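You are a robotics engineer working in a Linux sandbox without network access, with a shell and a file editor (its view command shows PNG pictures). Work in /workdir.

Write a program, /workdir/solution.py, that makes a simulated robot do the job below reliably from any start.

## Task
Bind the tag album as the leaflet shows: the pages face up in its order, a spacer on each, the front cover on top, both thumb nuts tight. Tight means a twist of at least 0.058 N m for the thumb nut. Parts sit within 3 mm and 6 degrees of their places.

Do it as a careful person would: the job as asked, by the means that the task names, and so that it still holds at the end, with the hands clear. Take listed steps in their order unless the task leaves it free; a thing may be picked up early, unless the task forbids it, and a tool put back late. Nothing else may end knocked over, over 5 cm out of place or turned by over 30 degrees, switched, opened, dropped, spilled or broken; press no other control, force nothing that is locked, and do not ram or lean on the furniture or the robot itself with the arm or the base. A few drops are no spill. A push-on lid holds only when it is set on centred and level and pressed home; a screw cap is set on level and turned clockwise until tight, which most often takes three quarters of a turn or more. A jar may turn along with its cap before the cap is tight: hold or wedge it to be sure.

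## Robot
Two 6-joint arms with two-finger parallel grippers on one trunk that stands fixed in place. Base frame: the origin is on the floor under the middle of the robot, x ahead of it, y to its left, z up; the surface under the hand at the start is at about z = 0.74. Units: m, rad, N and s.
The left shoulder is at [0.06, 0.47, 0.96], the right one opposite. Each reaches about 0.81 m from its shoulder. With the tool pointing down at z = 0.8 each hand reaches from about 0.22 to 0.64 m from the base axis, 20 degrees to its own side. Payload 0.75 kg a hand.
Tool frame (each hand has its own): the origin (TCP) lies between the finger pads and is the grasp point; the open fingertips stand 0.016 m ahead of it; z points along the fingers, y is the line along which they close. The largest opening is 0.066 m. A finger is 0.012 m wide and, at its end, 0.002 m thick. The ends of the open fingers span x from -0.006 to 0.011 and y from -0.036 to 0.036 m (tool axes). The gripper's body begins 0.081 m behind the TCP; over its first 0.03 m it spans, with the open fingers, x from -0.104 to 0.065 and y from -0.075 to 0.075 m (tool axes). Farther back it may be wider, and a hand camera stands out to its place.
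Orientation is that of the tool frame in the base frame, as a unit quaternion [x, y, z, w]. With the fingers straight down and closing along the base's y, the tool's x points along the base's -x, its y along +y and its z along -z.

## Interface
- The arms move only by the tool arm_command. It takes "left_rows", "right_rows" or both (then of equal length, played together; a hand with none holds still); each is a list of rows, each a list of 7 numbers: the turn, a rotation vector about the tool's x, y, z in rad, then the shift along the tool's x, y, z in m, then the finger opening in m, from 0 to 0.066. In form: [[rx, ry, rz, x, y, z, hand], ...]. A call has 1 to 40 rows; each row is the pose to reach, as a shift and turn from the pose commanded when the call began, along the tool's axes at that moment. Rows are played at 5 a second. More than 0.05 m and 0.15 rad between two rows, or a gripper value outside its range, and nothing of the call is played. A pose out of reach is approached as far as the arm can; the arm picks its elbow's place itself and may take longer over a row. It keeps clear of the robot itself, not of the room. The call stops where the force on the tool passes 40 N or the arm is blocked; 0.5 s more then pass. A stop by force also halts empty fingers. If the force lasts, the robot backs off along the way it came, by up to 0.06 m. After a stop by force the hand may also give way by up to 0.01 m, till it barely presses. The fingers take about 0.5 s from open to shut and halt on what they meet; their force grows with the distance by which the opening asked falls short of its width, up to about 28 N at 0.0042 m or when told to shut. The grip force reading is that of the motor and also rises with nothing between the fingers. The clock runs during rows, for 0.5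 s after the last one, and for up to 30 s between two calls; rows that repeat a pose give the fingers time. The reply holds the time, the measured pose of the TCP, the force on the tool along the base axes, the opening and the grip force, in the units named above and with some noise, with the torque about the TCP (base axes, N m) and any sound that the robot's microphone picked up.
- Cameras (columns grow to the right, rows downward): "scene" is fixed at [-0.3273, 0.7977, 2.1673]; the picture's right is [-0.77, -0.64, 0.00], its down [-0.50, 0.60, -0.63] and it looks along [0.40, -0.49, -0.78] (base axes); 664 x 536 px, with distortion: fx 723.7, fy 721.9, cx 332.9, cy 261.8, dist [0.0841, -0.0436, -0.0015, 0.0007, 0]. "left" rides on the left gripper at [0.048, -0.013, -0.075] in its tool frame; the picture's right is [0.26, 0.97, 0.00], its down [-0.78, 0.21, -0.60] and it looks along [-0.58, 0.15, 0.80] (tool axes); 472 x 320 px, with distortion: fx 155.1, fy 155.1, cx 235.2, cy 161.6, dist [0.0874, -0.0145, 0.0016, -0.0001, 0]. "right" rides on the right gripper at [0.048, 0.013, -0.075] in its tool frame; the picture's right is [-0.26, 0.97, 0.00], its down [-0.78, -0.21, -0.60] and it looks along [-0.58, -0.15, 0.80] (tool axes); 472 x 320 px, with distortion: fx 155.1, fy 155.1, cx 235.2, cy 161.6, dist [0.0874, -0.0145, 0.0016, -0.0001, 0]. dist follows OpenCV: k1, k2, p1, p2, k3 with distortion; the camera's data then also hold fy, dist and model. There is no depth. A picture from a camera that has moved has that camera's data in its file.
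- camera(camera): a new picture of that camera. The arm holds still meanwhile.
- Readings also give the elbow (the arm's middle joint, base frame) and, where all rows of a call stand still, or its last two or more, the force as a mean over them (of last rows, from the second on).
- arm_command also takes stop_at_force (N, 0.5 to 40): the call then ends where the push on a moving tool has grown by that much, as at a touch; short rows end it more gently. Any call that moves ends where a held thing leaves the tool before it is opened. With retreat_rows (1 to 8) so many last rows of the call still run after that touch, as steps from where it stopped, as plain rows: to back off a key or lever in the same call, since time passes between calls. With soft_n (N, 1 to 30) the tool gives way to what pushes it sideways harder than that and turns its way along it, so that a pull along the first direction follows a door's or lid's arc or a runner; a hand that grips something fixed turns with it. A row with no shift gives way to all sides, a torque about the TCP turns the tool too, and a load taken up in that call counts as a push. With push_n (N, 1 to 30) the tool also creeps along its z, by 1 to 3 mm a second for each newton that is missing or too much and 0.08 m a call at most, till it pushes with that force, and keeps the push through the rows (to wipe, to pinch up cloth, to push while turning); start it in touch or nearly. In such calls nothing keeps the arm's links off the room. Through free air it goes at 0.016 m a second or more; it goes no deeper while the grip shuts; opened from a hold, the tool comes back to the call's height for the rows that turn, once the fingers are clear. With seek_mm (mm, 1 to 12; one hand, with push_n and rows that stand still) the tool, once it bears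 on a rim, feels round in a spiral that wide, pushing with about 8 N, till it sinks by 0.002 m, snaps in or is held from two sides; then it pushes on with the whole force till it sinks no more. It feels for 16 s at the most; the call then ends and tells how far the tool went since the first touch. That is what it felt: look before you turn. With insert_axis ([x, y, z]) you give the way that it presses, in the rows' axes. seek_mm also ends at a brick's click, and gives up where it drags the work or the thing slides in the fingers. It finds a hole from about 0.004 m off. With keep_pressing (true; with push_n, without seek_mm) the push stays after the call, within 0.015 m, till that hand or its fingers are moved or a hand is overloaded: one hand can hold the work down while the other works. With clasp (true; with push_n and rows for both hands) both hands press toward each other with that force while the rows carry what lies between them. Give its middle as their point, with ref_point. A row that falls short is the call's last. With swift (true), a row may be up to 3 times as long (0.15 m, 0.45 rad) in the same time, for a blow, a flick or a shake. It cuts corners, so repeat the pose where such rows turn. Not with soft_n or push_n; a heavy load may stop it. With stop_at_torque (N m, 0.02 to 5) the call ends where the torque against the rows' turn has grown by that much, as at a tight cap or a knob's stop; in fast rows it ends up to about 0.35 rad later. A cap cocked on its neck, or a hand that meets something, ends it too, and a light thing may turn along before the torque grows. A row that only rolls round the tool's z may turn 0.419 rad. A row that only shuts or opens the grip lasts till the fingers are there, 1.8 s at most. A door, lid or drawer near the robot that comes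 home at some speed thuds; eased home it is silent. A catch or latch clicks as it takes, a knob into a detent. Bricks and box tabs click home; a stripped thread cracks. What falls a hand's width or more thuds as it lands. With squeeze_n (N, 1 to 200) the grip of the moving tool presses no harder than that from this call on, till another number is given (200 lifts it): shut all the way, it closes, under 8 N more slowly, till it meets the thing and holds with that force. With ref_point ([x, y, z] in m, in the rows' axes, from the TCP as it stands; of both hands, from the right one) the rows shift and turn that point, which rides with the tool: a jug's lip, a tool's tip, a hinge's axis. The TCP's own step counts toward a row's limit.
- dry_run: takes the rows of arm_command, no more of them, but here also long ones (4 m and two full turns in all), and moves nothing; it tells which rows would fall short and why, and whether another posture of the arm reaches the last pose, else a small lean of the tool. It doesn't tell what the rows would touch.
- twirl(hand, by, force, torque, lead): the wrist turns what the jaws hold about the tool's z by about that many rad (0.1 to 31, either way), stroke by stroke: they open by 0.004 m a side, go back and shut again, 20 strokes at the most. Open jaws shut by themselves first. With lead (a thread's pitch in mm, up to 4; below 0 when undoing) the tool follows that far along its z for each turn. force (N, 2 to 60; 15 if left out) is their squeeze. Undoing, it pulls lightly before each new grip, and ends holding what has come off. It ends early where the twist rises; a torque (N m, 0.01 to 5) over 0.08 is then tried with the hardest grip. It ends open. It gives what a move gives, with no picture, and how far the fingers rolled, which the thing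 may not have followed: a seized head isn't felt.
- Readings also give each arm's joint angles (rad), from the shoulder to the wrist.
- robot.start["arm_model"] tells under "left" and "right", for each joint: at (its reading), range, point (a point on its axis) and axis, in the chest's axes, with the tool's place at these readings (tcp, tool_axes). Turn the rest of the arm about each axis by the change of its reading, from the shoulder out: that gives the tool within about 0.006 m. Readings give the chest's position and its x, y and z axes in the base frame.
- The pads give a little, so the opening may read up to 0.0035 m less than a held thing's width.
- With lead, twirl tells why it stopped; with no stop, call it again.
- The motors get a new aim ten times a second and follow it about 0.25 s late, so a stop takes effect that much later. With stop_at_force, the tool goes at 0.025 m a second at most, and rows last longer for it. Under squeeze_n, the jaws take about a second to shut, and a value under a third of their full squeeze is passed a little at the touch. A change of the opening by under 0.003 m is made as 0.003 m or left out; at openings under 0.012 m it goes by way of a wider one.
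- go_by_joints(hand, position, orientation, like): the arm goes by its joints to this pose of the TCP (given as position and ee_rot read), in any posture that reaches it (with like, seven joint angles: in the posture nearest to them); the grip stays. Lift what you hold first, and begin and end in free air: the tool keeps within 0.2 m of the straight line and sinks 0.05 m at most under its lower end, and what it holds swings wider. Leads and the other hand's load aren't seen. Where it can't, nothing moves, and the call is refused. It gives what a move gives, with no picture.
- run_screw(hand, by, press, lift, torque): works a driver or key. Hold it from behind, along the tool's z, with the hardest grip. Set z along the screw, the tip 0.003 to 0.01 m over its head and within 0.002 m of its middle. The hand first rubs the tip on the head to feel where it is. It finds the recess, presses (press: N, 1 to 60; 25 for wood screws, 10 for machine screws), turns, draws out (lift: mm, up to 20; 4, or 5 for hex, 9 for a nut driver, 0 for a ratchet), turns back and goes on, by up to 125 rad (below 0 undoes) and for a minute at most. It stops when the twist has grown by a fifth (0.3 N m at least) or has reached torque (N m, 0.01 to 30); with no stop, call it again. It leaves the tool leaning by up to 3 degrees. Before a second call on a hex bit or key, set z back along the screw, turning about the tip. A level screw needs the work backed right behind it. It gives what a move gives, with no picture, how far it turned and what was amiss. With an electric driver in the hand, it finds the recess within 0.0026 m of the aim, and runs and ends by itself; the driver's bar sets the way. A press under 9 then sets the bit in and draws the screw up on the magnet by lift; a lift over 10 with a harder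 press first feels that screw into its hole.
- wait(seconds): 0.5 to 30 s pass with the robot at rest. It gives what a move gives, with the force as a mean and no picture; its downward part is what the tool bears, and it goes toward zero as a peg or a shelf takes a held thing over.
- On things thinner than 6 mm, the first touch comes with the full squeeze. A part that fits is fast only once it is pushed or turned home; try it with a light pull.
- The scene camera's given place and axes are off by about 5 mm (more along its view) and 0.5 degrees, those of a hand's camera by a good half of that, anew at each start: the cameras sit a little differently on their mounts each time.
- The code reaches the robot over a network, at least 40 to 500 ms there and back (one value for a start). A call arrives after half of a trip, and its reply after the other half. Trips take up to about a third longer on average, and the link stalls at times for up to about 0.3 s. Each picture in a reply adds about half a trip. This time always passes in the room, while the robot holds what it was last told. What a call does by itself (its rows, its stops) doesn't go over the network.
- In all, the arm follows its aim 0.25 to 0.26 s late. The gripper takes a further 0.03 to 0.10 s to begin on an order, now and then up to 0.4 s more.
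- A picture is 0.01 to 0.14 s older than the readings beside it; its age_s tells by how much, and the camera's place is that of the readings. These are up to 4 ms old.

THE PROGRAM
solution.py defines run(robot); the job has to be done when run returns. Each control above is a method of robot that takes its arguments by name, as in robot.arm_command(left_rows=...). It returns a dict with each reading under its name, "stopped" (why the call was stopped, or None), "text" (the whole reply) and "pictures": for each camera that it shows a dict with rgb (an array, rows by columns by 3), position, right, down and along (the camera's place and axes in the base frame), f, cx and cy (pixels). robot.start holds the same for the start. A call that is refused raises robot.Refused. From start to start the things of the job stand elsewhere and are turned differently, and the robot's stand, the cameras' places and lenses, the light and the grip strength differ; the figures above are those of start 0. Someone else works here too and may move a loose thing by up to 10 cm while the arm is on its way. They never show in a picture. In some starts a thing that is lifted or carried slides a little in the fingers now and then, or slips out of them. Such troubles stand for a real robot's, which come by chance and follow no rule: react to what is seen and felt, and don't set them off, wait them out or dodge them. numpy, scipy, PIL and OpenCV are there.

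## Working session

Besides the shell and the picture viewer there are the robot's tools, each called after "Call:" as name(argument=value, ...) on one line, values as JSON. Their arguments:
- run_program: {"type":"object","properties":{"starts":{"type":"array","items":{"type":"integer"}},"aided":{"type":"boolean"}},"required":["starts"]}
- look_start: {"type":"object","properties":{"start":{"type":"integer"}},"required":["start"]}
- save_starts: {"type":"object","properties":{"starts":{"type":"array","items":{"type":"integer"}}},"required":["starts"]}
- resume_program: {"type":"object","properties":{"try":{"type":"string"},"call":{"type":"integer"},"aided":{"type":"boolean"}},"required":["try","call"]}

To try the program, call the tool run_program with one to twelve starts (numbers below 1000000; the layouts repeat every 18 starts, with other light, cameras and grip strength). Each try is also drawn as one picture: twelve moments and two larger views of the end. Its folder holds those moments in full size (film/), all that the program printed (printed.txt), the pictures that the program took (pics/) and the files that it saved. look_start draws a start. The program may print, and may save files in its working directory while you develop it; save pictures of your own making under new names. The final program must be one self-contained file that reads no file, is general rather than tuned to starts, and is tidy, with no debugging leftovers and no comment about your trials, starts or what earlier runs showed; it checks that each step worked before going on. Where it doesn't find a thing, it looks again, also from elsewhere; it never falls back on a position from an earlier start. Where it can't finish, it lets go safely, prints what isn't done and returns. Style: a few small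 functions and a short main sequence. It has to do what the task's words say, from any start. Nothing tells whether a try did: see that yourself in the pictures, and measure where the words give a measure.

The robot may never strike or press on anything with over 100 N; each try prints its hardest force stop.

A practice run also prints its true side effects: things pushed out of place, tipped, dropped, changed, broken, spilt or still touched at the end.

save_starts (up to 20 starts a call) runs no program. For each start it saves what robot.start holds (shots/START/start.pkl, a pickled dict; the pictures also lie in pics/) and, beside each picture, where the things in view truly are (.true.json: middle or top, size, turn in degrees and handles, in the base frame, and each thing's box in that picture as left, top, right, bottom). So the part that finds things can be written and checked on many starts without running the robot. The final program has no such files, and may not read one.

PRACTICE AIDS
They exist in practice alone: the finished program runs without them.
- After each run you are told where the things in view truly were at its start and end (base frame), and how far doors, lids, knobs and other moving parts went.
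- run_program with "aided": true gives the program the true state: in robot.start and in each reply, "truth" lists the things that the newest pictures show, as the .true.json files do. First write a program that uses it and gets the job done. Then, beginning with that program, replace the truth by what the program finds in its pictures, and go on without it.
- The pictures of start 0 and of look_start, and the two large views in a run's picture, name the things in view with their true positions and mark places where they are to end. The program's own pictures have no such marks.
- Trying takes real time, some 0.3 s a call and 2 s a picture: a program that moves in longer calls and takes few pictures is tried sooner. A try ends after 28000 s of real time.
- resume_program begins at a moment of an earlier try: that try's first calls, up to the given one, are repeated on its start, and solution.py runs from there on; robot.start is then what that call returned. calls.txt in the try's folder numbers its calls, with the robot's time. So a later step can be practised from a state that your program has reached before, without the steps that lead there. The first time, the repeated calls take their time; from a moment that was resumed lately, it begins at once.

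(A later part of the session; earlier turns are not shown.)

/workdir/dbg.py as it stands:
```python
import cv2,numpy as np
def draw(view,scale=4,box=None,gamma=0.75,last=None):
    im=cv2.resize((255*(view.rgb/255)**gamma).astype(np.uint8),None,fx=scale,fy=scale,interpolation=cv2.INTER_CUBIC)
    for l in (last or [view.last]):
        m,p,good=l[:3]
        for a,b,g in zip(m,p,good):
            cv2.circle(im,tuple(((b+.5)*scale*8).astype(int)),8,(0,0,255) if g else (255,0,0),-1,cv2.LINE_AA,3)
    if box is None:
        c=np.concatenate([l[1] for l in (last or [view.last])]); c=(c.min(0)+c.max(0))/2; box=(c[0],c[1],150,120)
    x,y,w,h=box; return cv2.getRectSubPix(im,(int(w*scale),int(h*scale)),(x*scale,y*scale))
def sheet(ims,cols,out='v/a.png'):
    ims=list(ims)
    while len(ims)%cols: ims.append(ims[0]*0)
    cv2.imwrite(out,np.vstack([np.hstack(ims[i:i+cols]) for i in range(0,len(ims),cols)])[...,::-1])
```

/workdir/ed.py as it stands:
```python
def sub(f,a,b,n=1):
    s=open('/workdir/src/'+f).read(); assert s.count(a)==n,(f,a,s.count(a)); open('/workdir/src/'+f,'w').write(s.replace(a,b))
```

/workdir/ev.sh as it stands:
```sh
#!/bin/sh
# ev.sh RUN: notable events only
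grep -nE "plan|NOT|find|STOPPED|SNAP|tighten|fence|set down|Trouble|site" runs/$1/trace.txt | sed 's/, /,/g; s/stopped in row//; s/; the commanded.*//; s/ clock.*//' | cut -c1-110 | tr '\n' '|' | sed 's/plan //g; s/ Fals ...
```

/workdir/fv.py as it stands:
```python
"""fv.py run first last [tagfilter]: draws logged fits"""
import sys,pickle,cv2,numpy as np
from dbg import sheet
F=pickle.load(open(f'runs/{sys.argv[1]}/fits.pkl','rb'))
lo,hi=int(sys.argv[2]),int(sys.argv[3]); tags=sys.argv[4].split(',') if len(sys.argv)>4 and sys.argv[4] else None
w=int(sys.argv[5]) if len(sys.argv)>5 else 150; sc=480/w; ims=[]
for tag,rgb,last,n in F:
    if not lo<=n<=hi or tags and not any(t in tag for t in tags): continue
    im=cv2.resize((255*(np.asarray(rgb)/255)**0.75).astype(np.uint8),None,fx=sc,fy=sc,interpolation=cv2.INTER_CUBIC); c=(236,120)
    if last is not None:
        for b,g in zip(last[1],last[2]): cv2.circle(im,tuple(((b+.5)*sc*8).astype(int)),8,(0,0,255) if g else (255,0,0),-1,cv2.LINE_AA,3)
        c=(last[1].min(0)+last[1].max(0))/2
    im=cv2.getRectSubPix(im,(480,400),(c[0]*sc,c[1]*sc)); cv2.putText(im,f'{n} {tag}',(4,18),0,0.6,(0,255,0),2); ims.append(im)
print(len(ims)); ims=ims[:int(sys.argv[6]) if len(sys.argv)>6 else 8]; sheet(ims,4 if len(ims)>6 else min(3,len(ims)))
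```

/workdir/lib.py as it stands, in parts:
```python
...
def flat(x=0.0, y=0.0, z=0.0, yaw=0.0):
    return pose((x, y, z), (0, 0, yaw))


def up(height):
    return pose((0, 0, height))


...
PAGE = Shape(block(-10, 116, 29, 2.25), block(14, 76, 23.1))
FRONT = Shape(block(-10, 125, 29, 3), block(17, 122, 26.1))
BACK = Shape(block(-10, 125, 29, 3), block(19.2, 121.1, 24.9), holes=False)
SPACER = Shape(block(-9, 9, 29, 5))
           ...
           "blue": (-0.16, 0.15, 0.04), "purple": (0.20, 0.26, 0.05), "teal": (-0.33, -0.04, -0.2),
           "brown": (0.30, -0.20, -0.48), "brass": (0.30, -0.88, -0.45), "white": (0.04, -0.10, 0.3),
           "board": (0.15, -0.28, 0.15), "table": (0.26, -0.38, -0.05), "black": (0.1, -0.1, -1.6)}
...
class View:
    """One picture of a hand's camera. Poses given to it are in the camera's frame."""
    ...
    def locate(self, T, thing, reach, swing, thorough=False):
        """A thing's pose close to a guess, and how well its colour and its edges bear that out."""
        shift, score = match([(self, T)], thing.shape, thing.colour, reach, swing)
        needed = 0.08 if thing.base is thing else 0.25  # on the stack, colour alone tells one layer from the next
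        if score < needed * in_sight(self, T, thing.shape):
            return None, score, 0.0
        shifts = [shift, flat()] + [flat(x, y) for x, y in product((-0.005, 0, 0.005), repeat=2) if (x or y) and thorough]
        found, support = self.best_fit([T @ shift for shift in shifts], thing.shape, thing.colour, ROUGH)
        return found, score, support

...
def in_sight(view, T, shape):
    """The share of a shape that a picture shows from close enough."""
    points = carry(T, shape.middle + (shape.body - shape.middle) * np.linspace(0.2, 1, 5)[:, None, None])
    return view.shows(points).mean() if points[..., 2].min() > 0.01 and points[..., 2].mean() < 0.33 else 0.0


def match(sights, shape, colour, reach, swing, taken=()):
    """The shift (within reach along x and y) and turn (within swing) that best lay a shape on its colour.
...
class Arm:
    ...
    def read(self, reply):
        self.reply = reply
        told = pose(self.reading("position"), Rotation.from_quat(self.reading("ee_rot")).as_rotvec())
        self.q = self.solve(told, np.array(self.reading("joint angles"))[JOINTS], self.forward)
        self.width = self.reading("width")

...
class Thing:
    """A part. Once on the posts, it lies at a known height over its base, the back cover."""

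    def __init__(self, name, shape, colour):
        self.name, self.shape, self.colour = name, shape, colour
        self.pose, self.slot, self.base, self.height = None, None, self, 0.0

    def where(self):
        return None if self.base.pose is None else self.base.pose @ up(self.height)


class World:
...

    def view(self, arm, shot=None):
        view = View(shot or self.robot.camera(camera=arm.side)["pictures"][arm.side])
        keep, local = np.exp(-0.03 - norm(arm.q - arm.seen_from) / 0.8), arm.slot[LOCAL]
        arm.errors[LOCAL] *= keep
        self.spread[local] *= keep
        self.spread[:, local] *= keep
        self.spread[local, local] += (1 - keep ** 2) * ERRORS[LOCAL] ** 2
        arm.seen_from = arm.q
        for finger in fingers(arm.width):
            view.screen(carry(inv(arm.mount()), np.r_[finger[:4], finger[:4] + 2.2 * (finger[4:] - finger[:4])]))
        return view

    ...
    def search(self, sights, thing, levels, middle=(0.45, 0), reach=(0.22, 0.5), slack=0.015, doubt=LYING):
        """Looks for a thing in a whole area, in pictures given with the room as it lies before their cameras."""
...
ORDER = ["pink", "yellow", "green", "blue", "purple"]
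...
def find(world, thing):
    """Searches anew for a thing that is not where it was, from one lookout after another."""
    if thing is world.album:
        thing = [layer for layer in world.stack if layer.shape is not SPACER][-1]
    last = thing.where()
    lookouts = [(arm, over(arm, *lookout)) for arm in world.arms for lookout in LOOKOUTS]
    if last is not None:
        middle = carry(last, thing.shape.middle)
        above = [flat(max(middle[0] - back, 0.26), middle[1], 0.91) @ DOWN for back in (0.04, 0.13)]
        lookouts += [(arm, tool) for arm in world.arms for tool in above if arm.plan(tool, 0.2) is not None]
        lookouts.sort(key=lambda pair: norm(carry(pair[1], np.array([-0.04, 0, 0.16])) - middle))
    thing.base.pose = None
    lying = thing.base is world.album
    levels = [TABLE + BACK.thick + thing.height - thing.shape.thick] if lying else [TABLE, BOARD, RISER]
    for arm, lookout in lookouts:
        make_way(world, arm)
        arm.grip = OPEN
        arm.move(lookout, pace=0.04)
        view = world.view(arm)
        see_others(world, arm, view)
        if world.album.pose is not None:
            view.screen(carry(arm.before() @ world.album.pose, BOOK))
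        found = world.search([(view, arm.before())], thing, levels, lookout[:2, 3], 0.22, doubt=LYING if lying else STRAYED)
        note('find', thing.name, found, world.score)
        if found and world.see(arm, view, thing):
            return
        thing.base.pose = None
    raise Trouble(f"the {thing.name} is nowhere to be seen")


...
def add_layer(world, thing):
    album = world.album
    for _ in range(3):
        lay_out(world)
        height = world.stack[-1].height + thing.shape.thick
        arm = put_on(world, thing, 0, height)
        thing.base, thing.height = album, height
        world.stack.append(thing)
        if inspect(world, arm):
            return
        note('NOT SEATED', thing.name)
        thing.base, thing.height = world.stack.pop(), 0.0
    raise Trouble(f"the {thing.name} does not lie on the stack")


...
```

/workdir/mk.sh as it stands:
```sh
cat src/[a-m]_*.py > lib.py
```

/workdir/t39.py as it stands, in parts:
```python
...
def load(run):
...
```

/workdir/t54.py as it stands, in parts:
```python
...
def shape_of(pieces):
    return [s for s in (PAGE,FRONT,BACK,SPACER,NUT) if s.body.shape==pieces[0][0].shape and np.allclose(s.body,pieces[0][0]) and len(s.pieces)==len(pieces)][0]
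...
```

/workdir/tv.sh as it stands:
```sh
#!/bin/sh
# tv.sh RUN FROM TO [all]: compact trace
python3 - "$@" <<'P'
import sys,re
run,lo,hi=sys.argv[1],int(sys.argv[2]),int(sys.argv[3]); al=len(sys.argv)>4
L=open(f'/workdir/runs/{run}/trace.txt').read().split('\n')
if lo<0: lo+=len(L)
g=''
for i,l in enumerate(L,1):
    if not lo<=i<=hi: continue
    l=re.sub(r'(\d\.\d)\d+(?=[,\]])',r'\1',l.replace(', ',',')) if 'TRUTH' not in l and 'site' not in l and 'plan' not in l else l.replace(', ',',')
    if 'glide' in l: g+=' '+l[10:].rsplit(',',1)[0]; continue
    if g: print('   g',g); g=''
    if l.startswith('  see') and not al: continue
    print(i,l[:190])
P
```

```bash
cd /workdir; python3 - <<'EOF'
from ed import sub
sub('c_view.py', """        needed = 0.08 if thing.base is thing else 0.25  # on the stack, colour alone tells one layer from the next
        if score < needed * in_sight(self, T, thing.shape):
            return None, score, 0.0
""", """        rival = match([(self, T @ shift)], thing.shape, thing.below.colour, 0.002, 0)[1] if thing.below else 0
        if score < max(rival, 0.08 * in_sight(self, T, thing.shape)):
            return None, score, 0.0
""")
sub('b_parts.py','"brown": (0.30, -0.20, -0.48)','"brown": (0.27, -0.16, -0.42)')
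sub('e_world.py','''    """A part. Once on the posts, it lies at a known height over its base, the back cover."""
''','''    """A part. Once on the posts, it lies at a known height over its base, the back cover, and hides the leaf below."""
''')
sub('e_world.py',"self.pose, self.slot, self.base, self.height = None, None, self, 0.0","self.pose, self.slot, self.base, self.below, self.height = None, None, self, None, 0.0")
sub('e_world.py',"""    def view(self, arm, shot=None):""","""    def top_leaf(self):
        return [layer for layer in self.stack if layer.shape is not SPACER][-1]

    def view(self, arm, shot=None):""")
sub('f_survey.py',"thing = [layer for layer in world.stack if layer.shape is not SPACER][-1]","thing = world.top_leaf()")
sub('h_bind.py',"thing.base, thing.height = album, height\n","thing.base, thing.below, thing.height = album, world.top_leaf(), height\n")
sub('h_bind.py',"thing.base, thing.height = world.stack.pop(), 0.0","thing.base, thing.below, thing.height = world.stack.pop(), None, 0.0")
EOF
sh mk.sh; cat dev.py | head -70; cat > t58.py <<'EOF'
"""stack hypotheses: true top accepted, missing layer rejected"""
import pickle,glob,numpy as np,collections
from lib import *
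from t54 import shape_of
rng=np.random.default_rng(1); out=collections.defaultdict(list); LEAVES=['teal']+ORDER+['teal']
def thing(s,c,b):
    t=Thing('',s,c); t.below=Thing('',PAGE,b) if b else None; return t
for f in sorted(glob.glob('runs/047_*/fits.pkl')):
    leaf=0; F=[]
    for tag,rgb,last,n in pickle.load(open(f,'rb')):
        if tag!='top' or last is None or last[2].mean()<0.6: continue
        s=shape_of(last[6]); leaf={BACK:0,FRONT:6}.get(s,leaf) if s is not PAGE else LEAVES.index(last[7])
        F.append((rgb,last,s,leaf))
    for i in rng.permutation(len(F))[:25]:
        rgb,last,s,leaf=F[i]
        v=View(dict(last[9],rgb=rgb)); v.screens=list(last[8]); T=last[5]
        def test(G,t,key):
            if in_sight(v,G,t.shape)>0.09: out[key].append(v.locate(G@flat(0.002,-0.001),t,0.012,0.12)[2]>0.55)
        if s is SPACER:
            test(T,thing(s,'brown',LEAVES[leaf]),'true spacer')
            test(T@up(0.00225),thing(PAGE if leaf<5 else FRONT,LEAVES[leaf+1],LEAVES[leaf]),'missing leaf')
        else:
            test(T,thing(s,LEAVES[leaf],LEAVES[leaf-1] if leaf else None),'true leaf')
            if s is PAGE: test(T@up(0.005),thing(SPACER,'brown',LEAVES[leaf]),'missing spacer')
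            if s is BACK: test(T@up(0.00225),thing(PAGE,'pink','teal'),'missing leaf')
for k,a in out.items(): print(k,sum(a),'/',len(a))
EOF
python3 t58.py 2>&1 | tail; python3 t54.py 2 2>&1 | tail -3
```

```text
import pickle, numpy as np, traceback, time
import lib
class Logged:
    """Development proxy: records every call and reply."""
    def __init__(s,robot):
        s._r=robot; s.start=robot.start; s.Refused=robot.Refused; s.log=[('start',{},s._clean(robot.start))]; s.n=0
    def _clean(s,r):
        return {k:(v if k!='pictures' else {a:dict(b) for a,b in v.items()}) for k,v in r.items()}
    def __getattr__(s,n):
        if n.startswith('__'): raise AttributeError(n)
        f=getattr(s._r,n)
        def g(**k):
            r=f(**k); c=s._clean(r); s.n+=1
            if r.get('stopped'): lib.note('STOPPED',len(s.log),r['stopped'])
            s.log.append((n,k,c)); return r
        return g
    def save(s):
        pickle.dump(s.log,open('log.pkl','wb')); pickle.dump(lib.FITS,open('fits.pkl','wb'))
        open('trace.txt','w').write('\n'.join(lib.TRACE)+'\n')
def snap(W,name):
    d=dict(spread=W.spread,boards=W.boards,bare=W.bare,edge=W.edge,leaflet=W.leaflet,stack=[W.things.index(t) for t in W.stack],start=W.robot.log[0][2],
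      things=[(t.pose,W.things.index(t.base),t.height) for t in W.things],
      arms=[{k:v for k,v in a.__dict__.items() if k not in('robot','taken')} for a in W.arms])
    pickle.dump(d,open(f'snap_{name}.pkl','wb')); lib.note('SNAP',name,'log',len(W.robot.log)-1,'clock',W.robot.log[-1][2].get('clock'))
def restore(robot,path):
    d=pickle.load(open(path,'rb')); robot.start=d['start']; robot.log[0]=('start',{},d['start'])
    W=lib.World(robot,lib.parts()); W.spread,W.boards,W.edge=d['spread'],d['boards'],d['edge']
    W.bare=sorted(d.get('bare',W.bare)); W.leaflet=d.get('leaflet',0.7)
    W.stack=[W.things[i] for i in d['stack']]
    for t,(p,b,h) in zip(W.things,d['things']): t.pose,t.base,t.height=p,W.things[b],h
    for a,x in zip(W.arms,d['arms']): a.__dict__.update(x)
    return W
def tr(robot,names=('back cover',)):
    T=robot.log[-1][2].get('truth') or []
    lib.note('   TRUTH',[(t['name'][-6:],t['centre'],t['yaw'],t['tilt']) for t in T if abs(t['centre'][1])<0.13 and 'board' not in t['name']])
Traceback (most recent call last):
  File "/workdir/t58.py", line 21, in <module>
    test(T@up(0.00225),thing(PAGE if leaf<5 else FRONT,LEAVES[leaf+1],LEAVES[leaf]),'missing leaf')
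                                                       ~~~~~~^^^^^^^^
IndexError: list index out of range
front:66/0/0 nut:65/0/1 page:72/0/0 spacer:66/0/0 top-back:72/0/0 top-back-hid:35/0/1 top-front:64/0/2 top-front-hid:26/0/2 top-page:70/0/0 top-page-hid:66/0/0 top-spacer:62/0/0 top-spacer-hid:58/0/2 ALL ok/fail/wrong [722   0   8] 53
```

```bash
cd /workdir; python3 - <<'EOF'
s=open('t58.py').read()
s=s.replace("""        if tag!='top' or""","""        if tag=='held': H=last and last[5]
        if tag=='top' and last is not None and len(last[8])==2 and 'H' in globals() and H is not None and np.allclose(H,last[5]): continue
        if tag=='top' and last is not None and 'H' in globals() and H is not None and np.allclose(H,last[5]): continue
        if tag!='top' or""")
open('t58.py','w').write(s)
s=open('dev.py').read()
s=s.replace("""    for a,x in zip(W.arms,d['arms'])""","""    for i,t in enumerate(W.stack[1:],1): t.below=[l for l in W.stack[:i] if l.shape is not lib.SPACER][-1]
    for a,x in zip(W.arms,d['arms'])""")
open('dev.py','w').write(s)
EOF
python3 t58.py 2>&1 | tail; cat t39.py | head -40
```

```text
true leaf 189 / 189
missing spacer 0 / 69
true spacer 61 / 61
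missing leaf 8 / 97
"""survey regression: t39.py run…"""
import pickle,sys,time,numpy as np
from lib import *
import lib
NM={PAGE:'album page',FRONT:'front cover',BACK:'back cover',SPACER:'spine spacer',NUT:'thumb nut'}
def load(run):
    L=pickle.load(open(f'runs/{run}/log.pkl','rb'))
    class R: start=L[0][2]
    W=World(R,parts()); S=[]; TT={}
    n=2*len(LOOKOUTS) if int(run[:3])>34 else 12
    for i,(nm,k,r) in enumerate(L):
        for t in r.get('truth') or []: TT.setdefault((t['name'],tuple(np.round(t['centre'][:2],2))),t)
        if nm=='camera':
            S.append((W.arms[k['camera']=='right'],L[i-1][2],r['pictures'][k['camera']]))
            if len(S)==n: break
    return W,S,list(TT.values())
def err(th,TT):
    if th.pose is None: return 999
    c=carry(th.pose,np.array([0.0575*(th.shape.label is not None),0,0]))
    return min([norm(c[:2]-t['centre'][:2])*1e3 for t in TT if t['name']==NM[th.shape]]+[998])
if __name__=='__main__':
  for run in sys.argv[1:]:
    W,S,TT=load(run); sc={}; orig=W.search
    def s(views,th,*a,**k):
        r=orig(views,th,*a,**k); sc[th]=W.score; return r
    W.search=s; t0=time.time(); learn(W,S)
    print(run,' '.join('%s%.2f/%.0f'%(t.name[:2],sc[t],err(t,TT)) for t in W.things),[(a.errors[15:]*1e3).round().astype(int).tolist() for a in W.arms],round(time.time()-t0))
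```

```bash
cd /workdir; cat t56.py; python3 t56.py 047 2>&1 | tail -30
```

```text
"""things that moved while no hand was near"""
import pickle,glob,sys,numpy as np
for f in sorted(sum((glob.glob(f'runs/{r}*/log.pkl') for r in sys.argv[1:]),[])):
    L=pickle.load(open(f,'rb')); seen=[]; hands=[]; out=[]
    for i,(n,k,c) in enumerate(L):
        for s in('left','right'):
            if s+'_position' in c and c[s+'_position'][2]<0.815: hands.append(c[s+'_position'][:2])
        for t in c.get('truth') or []:
            p=np.array(t['centre'])
            if any(a==t['name'] and np.linalg.norm(p-b)<0.004 for a,b in seen): continue
            seen.append((t['name'],p))
            if i>32 and t['name'] in('album page','spine spacer','front cover','back cover','thumb nut') and (not hands or np.linalg.norm(np.array(hands)-p[:2],axis=1).min()>0.075) and p[2]<0.775: out.append((i,t['name'],t['centre']))
    print(f[5:16],out[:3])
047_start21 []
047_start22 []
047_start22 []
047_start22 []
047_start22 []
047_start23 []
047_start24 []
047_start31 []
047_start33 [(334, 'spine spacer', [0.607, 0.134, 0.758]), (334, 'album page', [0.504, 0.261, 0.76]), (336, 'album page', [0.506, 0.266, 0.76])]
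047_start34 []
```

```bash
cd /workdir; python3 - <<'EOF' 2>&1 | tail -12
s=open('t58.py').read()
s=s.replace("""out[key].append(v.locate(G@flat(0.002,-0.001),t,0.012,0.12)[2]>0.55)""","""
                r=v.locate(G@flat(0.002,-0.001),t,0.012,0.12); out[key].append(r[2]>0.55)
                if r[2]>0.55 and 'miss' in key: print(t.colour,t.below.colour,len(last[8]),round(in_sight(v,G,t.shape),2),round(r[1],2),round(r[2],2),round(match([(v,G)],t.shape,t.below.colour,0.002,0)[1],2))""")
exec(s)
EOF
./ev.sh 047_start330 | tail -c 1500
```

```text
purple blue 3 0.2 0.02 0.71 0.01
purple blue 3 0.2 0.03 0.87 0.01
purple blue 3 0.2 0.02 0.78 0.01
teal purple 3 0.25 0.02 0.58 0.2
blue green 3 0.2 0.02 0.68 0.01
blue green 2 0.5 0.15 0.8 0.19
blue green 2 0.5 0.14 0.78 0.16
yellow pink 3 0.2 0.03 0.73 0.02
true leaf 189 / 189
missing spacer 0 / 69
true spacer 61 / 61
missing leaf 8 / 97
,3.14]|420:set down back cover True|423:blue page right 0.06 [0.0,0.0,0.0]|466:SNAP 6 log 450|468:spacer right 0.06 [0.0,0.3,0.0]|512:SNAP 7 log 491|514:purple page left 0.06 [0.0,0.0,0.0]|516:find purple page True 0.93|517:purple page left 0.06 [0.0,0.0,0.0]|565:SNAP 8 log 542|567:spacer left 0.02 [-0.35,-0.35,-1.54] [0.46,0.05,0.74,0.0,0.0,0.1]|593:set down spacer True|594:spacer left 0.06 [-0.24,0.0,3.13]|686:SNAP 9 log 652|688:front cover right 0.06 [0.0,0.0,0.0]|732:SNAP 10 log 693|734:thumb nut right 0.02 [0.0,0.0,0.0]|780:fence [-0.1,0.8,-1.0,3.8]|825:STOPPED 857  16 (right hand): the torque grew by the amount asked|826:STOPPED 858  7 (right hand): the torque grew by the amount asked|828:tighten -0.02 25|829:SNAP 12 log 864|831:thumb nut right 0.02 [0.0,-0.15,0.0] [0.42,-0.1,0.75,0.0,0.0,0.0]|855:set down thumb nut True|856:thumb nut right 0.02 [0.0,0.0,0.0]|906:fence [-0.72,0.8,-0.64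,-2.09]|952:STOPPED 1072  6 (right hand): the torque grew by the amount asked|954:STOPPED 1077  7 (right hand): the torque grew by the amount asked|956:STOPPED 1082  7 (right hand): the torque grew by the amount asked|958:STOPPED 1087  12 (right hand): the torque grew by the amount asked|959:STOPPED 1088  7 (right hand): the torque grew by the amount asked|961:tighten 0.02 30|962:SNAP 13 log 1094|974:fence [1.08,-0.31,-1.16,-2.23]|988:STOPPED 1127  8 (right hand): the torque grew by the amount asked|989:STOPPED 1128  7 (right hand): the torque grew by the amount asked|991:tighten -0.02 1|
```

```bash
cd /workdir; python3 - <<'EOF'
from ed import sub
sub('c_view.py',"if score < max(rival, 0.08","if score < max(2 * rival, 0.08")
EOF
sh mk.sh; python3 t58.py | tail -4;  ./tv.sh 047_start330 1 4; ./tv.sh 047_start330 290 424
```

```text
true leaf 189 / 189
missing spacer 0 / 69
true spacer 61 / 61
missing leaf 3 / 97
1 SNAP survey log 32 clock 69.1
2 site [0.37,-0.04,0.74,0.0,0.0,1.5]
3 plan back cover right 0.01 [0.16,-0.27,1.04] False
290 take spacer left [-0.0,0.2,2.5,2.4,-5.9,1.9]
291 width 57.4
292 in hand spacer 0.96 [0.2,0.4,-0.3,8.1,29.2,-0.5]
293 in hand spacer 0.92 [-0.0,1.0,0.1,5.2,16.9,-0.2]
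296 album moved True [0.1,0.1,0.0,-0.2,-0.0,-18.3]
   g  -0.5,-0.3,9.5 1.1,-1.8,9.9 1.0,-1.9,9.5 -0.9,0.2,6.4 -1.1,1.9,1.5 0.2,-0.5,1.6 0.8,-1.5,1.6 0.3,-0.1,0.6 -0.0,-0.3,-1.5 0.4,-0.4,-3.4
307 in hand spacer 0.86 [-0.2,0.2,0.3,1.2,-26.3,-0.6]
308 depth 3.0 [1.1,-0.6,-3.1,2.4] [-0.2,-0.8,0.2,-4.0,-43.3,-0.4]
   g  1.1,-0.6,-3.1 -0.3,0.2,-7.2 0.2,-0.0,-8.8
312 in hand spacer 0.88 [-0.5,1.2,1.3,9.2,-64.0,0.6]
313 depth 8.0 [-0.8,-0.2,-7.8,2.3] [-0.3,1.0,1.0,8.0,-37.7,1.1]
   g  -0.8,-0.2,-7.8 -0.6,-0.4,-8.9 0.3,-0.7,-10.6 0.5,-0.8,-10.5 0.6,-0.9,-10.6 0.8,-1.1,-10.7
320 in hand spacer 0.87 [-0.8,0.0,1.7,12.9,-264.9,-1.8]
321 depth 17.0 [1.9,-1.5,-10.4,-7.9] [-0.2,-1.1,0.4,3.6,-200.9,-1.5]
322 in hand spacer 0.85 [-0.3,0.2,0.4,10.9,-37.5,0.7]
325 album moved True [9.5,2.2,0.2,0.1,0.1,0.7]
326 in hand spacer 0.83 [-0.0,0.2,-0.4,-2.3,14.5,-3.0]
329 album moved True [13.0,-1.4,0.1,0.1,-0.1,17.4]
330 in hand spacer 0.76 [-0.6,0.3,1.1,1.4,-141.3,-2.6]
333 album moved True [12.2,-3.5,0.0,0.1,0.0,41.6]
334 in hand spacer 0.88 [-0.6,-0.2,0.9,8.3,-178.4,-1.8]
337 album moved True [12.5,2.1,0.1,0.1,-0.1,9.2]
338 in hand spacer 0.89 [-0.8,-0.3,1.3,18.3,-247.5,-1.9]
341 album moved True [9.5,0.1,0.1,-0.1,-0.1,3.2]
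   g  4.1,2.4,11.3 0.3,2.6,6.1 -1.8,1.7,1.3 -2.8,0.4,-0.8 -0.5,-0.4,-1.7 -0.9,-0.1,-4.3
348 in hand spacer 0.88 [-0.1,0.5,-0.2,2.3,-19.5,-1.5]
349 depth 3.0 [-1.7,0.2,-3.7,0.3] [0.3,0.8,-1.6,-16.1,227.9,0.4]
   g  -1.7,0.2,-3.7 -0.3,0.7,-6.5 -0.6,1.4,-9.9
353 in hand spacer 0.89 [-0.1,0.3,-0.6,1.1,-12.3,-1.1]
354 depth 8.0 [-0.4,1.3,-9.9,-1.6] [0.0,-0.2,-0.4,-1.2,7.2,0.4]
   g  -0.4,1.3,-9.9 3.3,-0.3,-9.5 1.2,-0.3,-10.9 1.4,-0.8,-11.0 0.9,-0.9,-11.0 0.5,-1.6,-11.2
361 in hand spacer 0.93 [-0.2,0.3,-0.0,9.1,-33.0,-1.1]
362 depth 17.0 [0.4,-1.6,-10.2,-0.5] [-0.1,0.0,0.5,8.0,-20.7,-0.0]
363 in hand spacer 0.92 [0.0,0.4,-0.2,8.4,21.4,0.0]
366 album moved True [-8.8,0.6,-0.1,0.0,0.3,24.6]
367 in hand spacer 0.9 [0.2,0.3,-0.8,15.8,23.5,3.0]
370 album moved True [-0.2,0.3,-0.0,-0.2,0.0,14.6]
   g  0.2,0.4,9.1 2.4,-2.1,8.8 0.5,0.4,5.6 0.7,-1.1,4.6 -1.8,-0.1,-0.0 -0.6,-1.4,-0.1 -0.4,-1.4,-2.5 -0.8,-0.1,-5.6
379 in hand spacer 0.84 [-0.2,0.5,0.2,8.7,-15.0,-1.1]
380 depth 3.0 [-1.1,-0.6,-4.7,-8.6] [-0.4,0.3,1.0,-7.1,-38.5,-3.9]
   g  -1.1,-0.6,-4.7 -0.7,-0.2,-8.5
383 in hand spacer 0.9 [-0.6,0.7,1.3,6.0,-83.1,-2.5]
384 depth 8.0 [-0.8,-0.8,-7.5,-6.9] [-0.5,0.2,1.1,-2.7,-68.2,-1.1]
   g  -0.8,-0.8,-7.5 -0.2,0.3,-9.3 -0.2,0.3,-12.1 -0.7,0.6,-14.8 0.3,0.2,-17.6
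390 in hand spacer 0.88 [-0.1,0.2,-0.0,2.9,5.6,-1.8]
391 depth 17.0 [0.8,0.9,-18.9,1.0] [0.4,-0.5,-1.4,-3.1,88.7,0.5]
392 low 30.37 [1.9,-0.7,-30.1,4.2]
395 SNAP 5 log 383 clock None
396    TRUTH [(' cover',[0.36,0.064,0.767],89.0,0),('m page',[0.36,0.065,0.747],89.0,0),('spacer',[0.36,0.008,0.748],-90.0,0),('m page',[0.359,0.065,0.754],90.0,0),('spacer',[0.36,0.007,0.763],-
397 site [0.37,-0.04,0.74,0.0,0.0,1.5]
398 plan back cover right 0.04 [0.0,0.0,3.14] False
   g  1.5,0.4,13.5 -1.2,-0.7,8.8 -0.8,-2.2,4.2 0.0,-0.7,1.9 0.8,0.8,-0.3
412 take back cover right [0.9,0.9,0.2,0.7,0.6,-1.1]
413 width 37.8
414 in hand back cover 0.63 [-5.4,-6.3,12.1,12.0,-52.9,-3.3]
415 in hand back cover 0.52 [-5.3,-6.3,12.5,11.0,-46.5,-5.3]
   g  1.4,-0.4,13.3 1.3,-0.5,13.2 1.4,-0.5,12.9 1.5,-0.1,12.8
420 set down back cover True
423 plan blue page right 0.06 [0.0,0.0,0.0] False
```

```bash
cd /workdir; cat > t62.py <<'EOF'
"""failed lowerings and what followed"""
import glob,re,sys,ast
tot=0
for f in sorted(sum((glob.glob(f'runs/{r}*/trace.txt') for r in sys.argv[1:]),[])):
    L=open(f).read().split('\n'); name=''
    for i,l in enumerate(L):
        if l.startswith('plan'): name=' '.join(l.split()[1:4])
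        if l.startswith('low'): tot+=1
        if l.startswith('depth') or l.startswith('low'):
            nxt=[m for m in L[i+1:i+60] if re.match('depth|low|album moved|SNAP|plan|fence|NOT',m)]
            if nxt and nxt[0].startswith(('album moved','NOT')):
                mv=[]
                for m in nxt:
                    if not m.startswith('album moved'): break
                    v=ast.literal_eval(m[m.index('['):]); mv.append(round((v[0]**2+v[1]**2)**.5) if 'True' in m else '-')
                print(f[5:17],i+1,name,re.sub(r'(\d\.\d)\d+',r'\1',l).replace(', ',','),mv)
print('lowerings',tot)
EOF
python3 t62.py 043 044 046 047 2>&1 | tail -60
```

```text
043_start4/t 470 spacer right 0.06 depth 8.0 [1.0,0.9,-0.9,-5.7] [-0.1,0.2,0.5,-2.6,-22.0,-1.0] [1]
043_start4/t 495 spacer right 0.06 depth 17.0 [0.4,0.2,-12.4,-6.0] [-0.0,0.3,0.1,-6.5,-1.2,-2.1] [3, 0]
043_start4/t 609 spacer left 0.06 depth 8.0 [0.4,-1.4,-5.2,-4.4] [-0.9,-0.2,3.3,-15.8,-294.0,-0.5] [1]
043_start6/t 211 spacer right 0.06 depth 3.0 [2.1,1.7,0.0,-4.5] [-0.3,0.6,0.2,-8.1,-87.7,-2.1] [1]
043_start6/t 410 spacer right 0.06 depth 8.0 [0.6,1.7,-0.2,12.0] [-0.2,-0.2,1.3,-8.3,-31.5,2.2] [3]
043_start6/t 439 spacer right 0.06 depth 17.0 [0.1,0.8,-11.0,-2.9] [0.8,-0.7,0.4,-7.0,247.5,0.2] [1]
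043_start6/t 509 purple page left depth 17.0 [0.9,-1.6,-12.7,1.1] [0.5,-0.1,2.0,-0.4,91.3,2.4] [2]
043_start7/t 161 yellow page right depth 3.0 [0.5,1.2,0.2,-5.4] [0.2,0.1,3.0,10.5,108.1,-3.4] [1]
043_start9/t 119 pink page left depth 3.0 [3.0,10.8,21.0,-37.2] [-0.0,-0.0,0.0,-0.6,1.7,0.5] [0, 0, 0, 0, 0]
043_start9/t 171 pink page left depth 3.0 [4.3,-4.3,22.9,-8.0] [0.0,0.0,0.0,-0.4,0.9,-0.3] [0, 0, 0, 0, 0]
043_start9/t 223 pink page left depth 3.0 [2.8,-8.6,24.9,0.8] [0.0,0.0,0.0,1.0,2.9,-0.8] ['-', '-']
046_start117 387 spacer right 0.06 depth 17.0 [0.2,0.8,-12.2,0.6] [0.0,0.4,-0.1,-2.9,3.7,-1.7] [0]
046_start217 222 spacer left 0.06 depth 17.0 [0.5,-0.9,-12.2,2.2] [0.3,0.1,-0.5,-3.5,56.3,0.6] [1]
046_start217 251 spacer left 0.06 depth 17.0 [1.1,-1.4,-11.5,-0.4] [-0.0,-0.1,0.0,-6.1,-17.4,-0.9] [0]
046_start217 468 spacer right 0.06 depth 8.0 [-1.5,-1.6,-0.5,4.7] [0.0,0.0,0.0,2.9,-2.4,0.8] [0]
046_start217 482 spacer right 0.06 depth 3.0 [1.1,0.8,-0.4,-1.1] [0.4,-0.4,3.1,-13.4,12.3,-3.8] [0]
046_start218 164 yellow page right depth 17.0 [-0.1,1.3,-15.7,-7.4] [0.4,0.2,1.3,-5.4,70.3,-6.5] [1]
046_start218 497 spacer left 0.06 depth 3.0 [0.8,-2.7,4.5,-4.3] [-0.8,0.1,4.8,2.0,-245.3,-0.8] [0]
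046_start221 70 pink page left depth 17.0 [1.3,-2.1,-12.6,-0.6] [0.1,-0.0,0.4,1.6,17.4,0.8] [0]
046_start221 374 blue page right depth 17.0 [0.6,0.9,-15.1,3.5] [0.4,0.1,2.5,-10.4,100.0,-1.7] [1]
046_start226 382 spacer left 0.06 depth 17.0 [-1.6,0.8,-14.2,-4.3] [-0.7,0.2,6.0,-17.0,-196.7,3.0] [2]
046_start231 555 front cover right depth 14.2 [0.8,1.3,-12.7,-2.1] [-0.1,0.2,0.3,-7.5,1.5,-3.9] [2, 0]
046_start232 360 blue page right depth 17.0 [0.5,0.8,-15.5,-1.3] [0.4,-0.0,3.1,-2.5,114.1,0.9] [1]
046_start232 434 spacer left 0.06 depth 17.0 [-0.0,-0.9,-13.9,-3.0] [-0.7,1.0,4.0,-4.0,-315.9,-0.4] [2]
046_start232 459 spacer left 0.06 depth 17.0 [-0.5,-1.2,-12.3,3.4] [-0.3,0.1,6.2,-1.2,-158.2,-1.2] [1]
046_start233 346 blue page right depth 17.0 [-0.2,-1.5,-15.4,-3.7] [0.4,0.1,2.4,15.2,107.4,-3.8] [1]
046_start240 266 green page left depth 17.0 [0.4,-0.4,-15.6,1.6] [0.3,0.1,2.0,-9.6,79.8,-1.1] [1]
047_start219 152 yellow page right depth 3.0 [-0.1,0.7,-1.5,1.3] [0.5,0.1,2.6,-1.0,109.0,-1.6] [1]
047_start219 464 purple page left depth 17.0 [0.6,-0.7,-11.9,0.3] [0.5,-0.1,3.0,5.4,109.5,0.9] [1]
047_start219 530 spacer right 0.06 depth 8.0 [0.6,0.1,-3.5,-2.0] [0.6,-1.0,5.8,12.4,-185.8,0.4] []
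047_start220 306 spacer right 0.06 depth 3.0 [1.9,0.8,-0.3,0.5] [-0.1,-0.4,-0.1,6.0,-5.0,1.2] [0]
047_start220 331 spacer right 0.06 depth 17.0 [0.6,0.4,-12.1,1.0] [0.3,-0.3,-0.6,0.2,117.7,-0.5] [1]
047_start225 468 purple page left depth 17.0 [-0.3,0.9,-14.9,0.1] [0.2,-0.0,2.2,-1.3,82.3,0.7] [1]
047_start229 391 spacer left 0.06 depth 17.0 [-0.3,-0.3,-12.1,2.1] [-0.8,-0.1,7.0,-1.1,-148.6,2.3] [1]
047_start229 418 spacer left 0.06 depth 17.0 [1.1,-2.9,-7.8,0.3] [-1.1,-0.6,4.3,-3.2,-206.4,-2.7] [0]
047_start229 444 spacer left 0.06 low 25.2 [-0.5,-1.3,-20.2,1.7] [1]
047_start229 471 spacer left 0.06 depth 17.0 [-0.5,0.4,-13.6,-2.4] [-0.4,-0.4,4.4,-4.5,-6.7,-1.7] [1]
047_start229 497 spacer left 0.06 depth 17.0 [-0.7,-0.0,-14.0,-3.1] [-1.0,0.1,5.9,-8.9,-37.6,-1.1] [2]
047_start229 604 spacer right 0.06 depth 3.0 [0.9,2.2,0.2,-6.2] [-1.3,-0.2,3.3,-1.0,-241.7,-0.9] [0]
047_start229 632 spacer right 0.06 depth 15.5 [0.6,1.6,-8.9,-1.9] [-0.2,0.3,0.3,-6.1,-33.7,-1.1] [2]
047_start230 304 spacer right 0.06 depth 17.0 [0.4,1.7,-11.8,0.4] [-0.0,-0.3,0.3,0.1,-4.8,1.1] [3, 0]
047_start230 381 blue page right depth 17.0 [0.4,0.9,-15.7,-2.4] [0.2,0.1,1.8,4.3,69.0,-2.7] [2]
047_start230 532 spacer right 0.06 depth 3.0 [1.5,2.1,0.0,-1.1] [-1.0,0.4,1.7,-4.2,-41.2,0.6] [0]
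047_start240 359 blue page right depth 17.0 [0.6,1.7,-15.6,-3.9] [0.2,0.1,1.6,-6.0,60.4,-2.9] [2]
047_start240 436 spacer left 0.06 depth 17.0 [-0.3,0.4,-13.2,0.9] [-1.0,0.2,5.6,-11.5,-358.6,0.9] [2]
047_start312 256 green page left depth 17.0 [0.5,1.3,-13.2,9.2] [0.9,-0.2,4.9,-12.7,196.1,6.9] [1]
047_start312 531 spacer left 0.06 depth 17.0 [-2.3,1.0,-14.0,0.4] [1.3,-0.1,3.9,9.4,116.0,0.0] [1]
047_start312 555 spacer left 0.06 depth 17.0 [-0.5,-0.9,-13.9,0.2] [0.6,-0.0,3.3,-3.4,26.1,0.4] [1]
047_start312 587 spacer left 0.06 depth 17.0 [-0.5,-2.0,-10.5,-10.0] [2.3,1.2,8.8,0.4,420.9,2.2] [1]
047_start330 321 spacer left 0.06 depth 17.0 [1.9,-1.5,-10.4,-7.9] [-0.2,-1.1,0.4,3.6,-200.9,-1.5] [10, 13, 13, 13, 10]
047_start330 362 spacer left 0.06 depth 17.0 [0.4,-1.6,-10.2,-0.5] [-0.1,0.0,0.5,8.0,-20.7,-0.0] [9, 0]
047_start330 634 spacer left 0.06 depth 17.0 [0.9,-1.7,-9.1,2.0] [0.5,-0.1,3.4,8.7,25.8,-0.2] [1]
047_start330 658 spacer left 0.06 depth 17.0 [-0.3,-0.9,-12.0,5.7] [1.2,-0.5,5.5,10.5,80.5,5.0] [2]
047_start348 76 pink page left low 42.9 [3.1,-3.5,-37.7,3.2] [4, 0]
047_start348 299 green page left depth 17.0 [0.6,-2.0,-10.4,0.1] [0.1,0.0,0.7,-1.5,23.7,-0.0] [0]
047_start348 441 blue page right depth 17.0 [0.6,0.8,-14.8,1.2] [0.2,0.1,2.2,-4.1,82.5,-3.2] [1]
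047_start348 502 spacer right 0.06 depth 3.0 [1.2,2.5,-0.4,9.7] [-0.9,0.5,1.6,5.5,-67.0,7.9] [0]
047_start348 519 spacer right 0.06 depth 3.0 [1.7,1.2,-0.3,13.6] [-0.6,0.5,1.4,4.4,-5.9,11.8] [0]
047_start348 639 spacer left 0.06 depth 16.2 [0.7,-2.3,-11.5,6.1] [0.1,0.3,-1.7,2.3,-51.6,4.7] [1]
lowerings 422
```

```bash
cd /workdir; python3 fv.py 047_start330 318 366 held 220 8 2>&1 | tail -1; python3 - <<'EOF'
import pickle,numpy as np
L=pickle.load(open('runs/047_start330/log.pkl','rb'))
for i in range(318,362):
    n,k,c=L[i]; T=[t for t in c.get('truth') or [] if t['name']=='back cover']
    if n=='camera': print(i,[(t['centre'],t['yaw'],t['tilt']) for t in T],np.round(L[i-1][2]['left_position'],3),np.round(L[i-1][2]['left_wrist_force'],1))
EOF
```

```text
10
321 [([0.359, 0.018, 0.767], 85.0, 0)] [ 0.354 -0.034  0.804] [-1.7  0.9  2.6]
324 [([0.359, 0.018, 0.767], 85.0, 0)] [ 0.353 -0.033  0.799] [ 1.7 -2.1  1.5]
330 [([0.359, 0.018, 0.767], 85.0, 0)] [ 0.355 -0.034  0.796] [0.1 0.1 9.2]
333 [([0.358, 0.027, 0.777], 84.0, 9)] [ 0.353 -0.017  0.817] [  6.5 -10.6  -3.2]
335 [([0.359, 0.04, 0.78], 84.0, 11)] [ 0.355 -0.004  0.825] [-7.4  6.8  1.5]
337 [([0.361, 0.05, 0.781], 87.0, 12)] [0.359 0.005 0.827] [ 1.2 -4.  -4.1]
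339 [([0.36, 0.063, 0.778], 88.0, 10)] [0.359 0.019 0.82 ] [  6.3 -11.8  -2.7]
341 [([0.361, 0.073, 0.781], 87.0, 13)] [0.359 0.032 0.825] [ 6.3 -9.9 -2.7]
348 [([0.362, 0.066, 0.767], 88.0, 0)] [0.358 0.023 0.812] [-2.8  2.1  2.8]
351 [([0.362, 0.066, 0.767], 88.0, 0)] [0.359 0.024 0.805] [-3.7  4.4  2.1]
357 [([0.36, 0.064, 0.767], 88.0, 0)] [0.359 0.021 0.804] [-1.5  3.7  9.9]
360 [([0.36, 0.064, 0.767], 88.0, 0)] [0.358 0.039 0.822] [-4.8  6.7  1.6]
```

View /workdir/v/a.png

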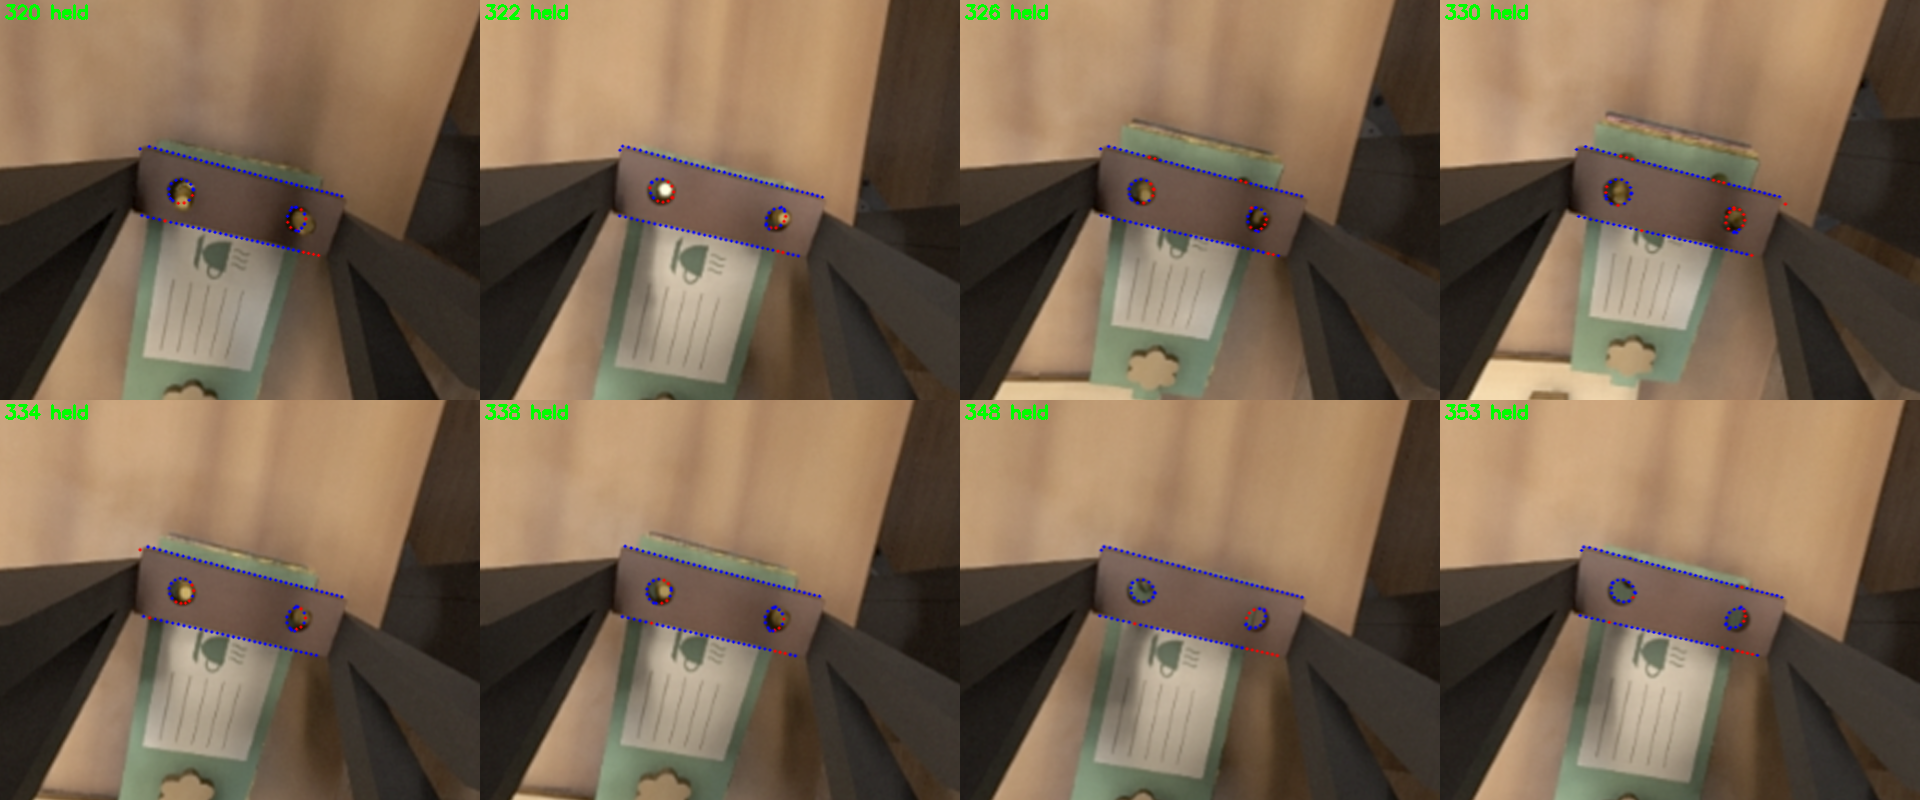

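```bash
cd /workdir; cat > t63.py <<'EOF'
"""lateral miss when passing the posts' shoulder, passing against stalling"""
import glob,re,sys,ast,numpy as np,pickle
R=[]
for f in sorted(sum((glob.glob(f'runs/{r}*/trace.txt') for r in sys.argv[1:]),[])):
    L=open(f).read().split('\n'); G=[]; yaw=1.5
    for i,l in enumerate(L):
        if l.startswith('plan'): name='spacer' if 'spacer' in l else 'nut' if 'nut' in l else 'leaf'; side='left' if 'left' in l else 'right'
        m=re.search(r"TRUTH \[\(' cover', \[.*?\], (-?[\d.]+)",l)
        if m: yaw=np.radians(float(m.group(1)))
        if l.startswith('album moved'): G=[]
        if 'glide' in l: G.append(ast.literal_eval(l[l.index('['):]))
        if l.startswith('depth') and float(l.split()[1])>14 and name!='nut':
            a,b=[ast.literal_eval(x) for x in re.findall(r'\[.*?\]',l)]
            stuck=a[2]>-float(l.split()[1])+(2.5 if name=='spacer' else 1.2)
            g=np.array(G); k=np.argmax(g[:,2]<-10.0)
            if k==0: continue
            t=np.clip((-11.3-g[k-1,2])/(g[k,2]-g[k-1,2]),0,1); p=g[k-1]+t*(g[k]-g[k-1])
            c,s=np.cos(yaw),np.sin(yaw); rot=lambda p:(c*p[0]+s*p[1],-s*p[0]+c*p[1])
            R.append((name=='spacer',side=='left',stuck,*rot(p),p[3],max(abs(rot(q)[0]) for q in g[:k+1] if q[2]<0)))
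R=np.array(R,float)
import cv2
im=np.full((400,1600,3),255,np.uint8)
for sp,le,st,x,y,yaw,_ in sorted(R.tolist(),key=lambda r:r[2]):
    o=400*int(2*sp+le); cv2.circle(im,(int(o+200+x*70),int(200-y*70)),5 if st else 3,(0,0,255) if st else (150,100,0),-1)
for k,n in enumerate(['leaf right','leaf left','spacer right','spacer left']):
    cv2.circle(im,(400*k+200,200),70,(0,0,0),1); cv2.putText(im,n,(400*k+5,20),0,0.6,(0,0,0),1); cv2.line(im,(400*k,0),(400*k,400),(0,0,0))
cv2.imwrite('v/a.png',im)
r=np.hypot(R[:,3],R[:,4])
for lo,hi in((0,.5),(.5,.8),(.8,1.1),(1.1,1.5),(1.5,9)): m=(r>=lo)&(r<hi); print(lo,hi,m.sum(),R[m,2].sum())
EOF
python3 t63.py 043 046 047 2>&1 | tail
```

```text
0 0.5 89 8.0
0.5 0.8 87 9.0
0.8 1.1 81 10.0
1.1 1.5 76 10.0
1.5 9 52 7.0
```

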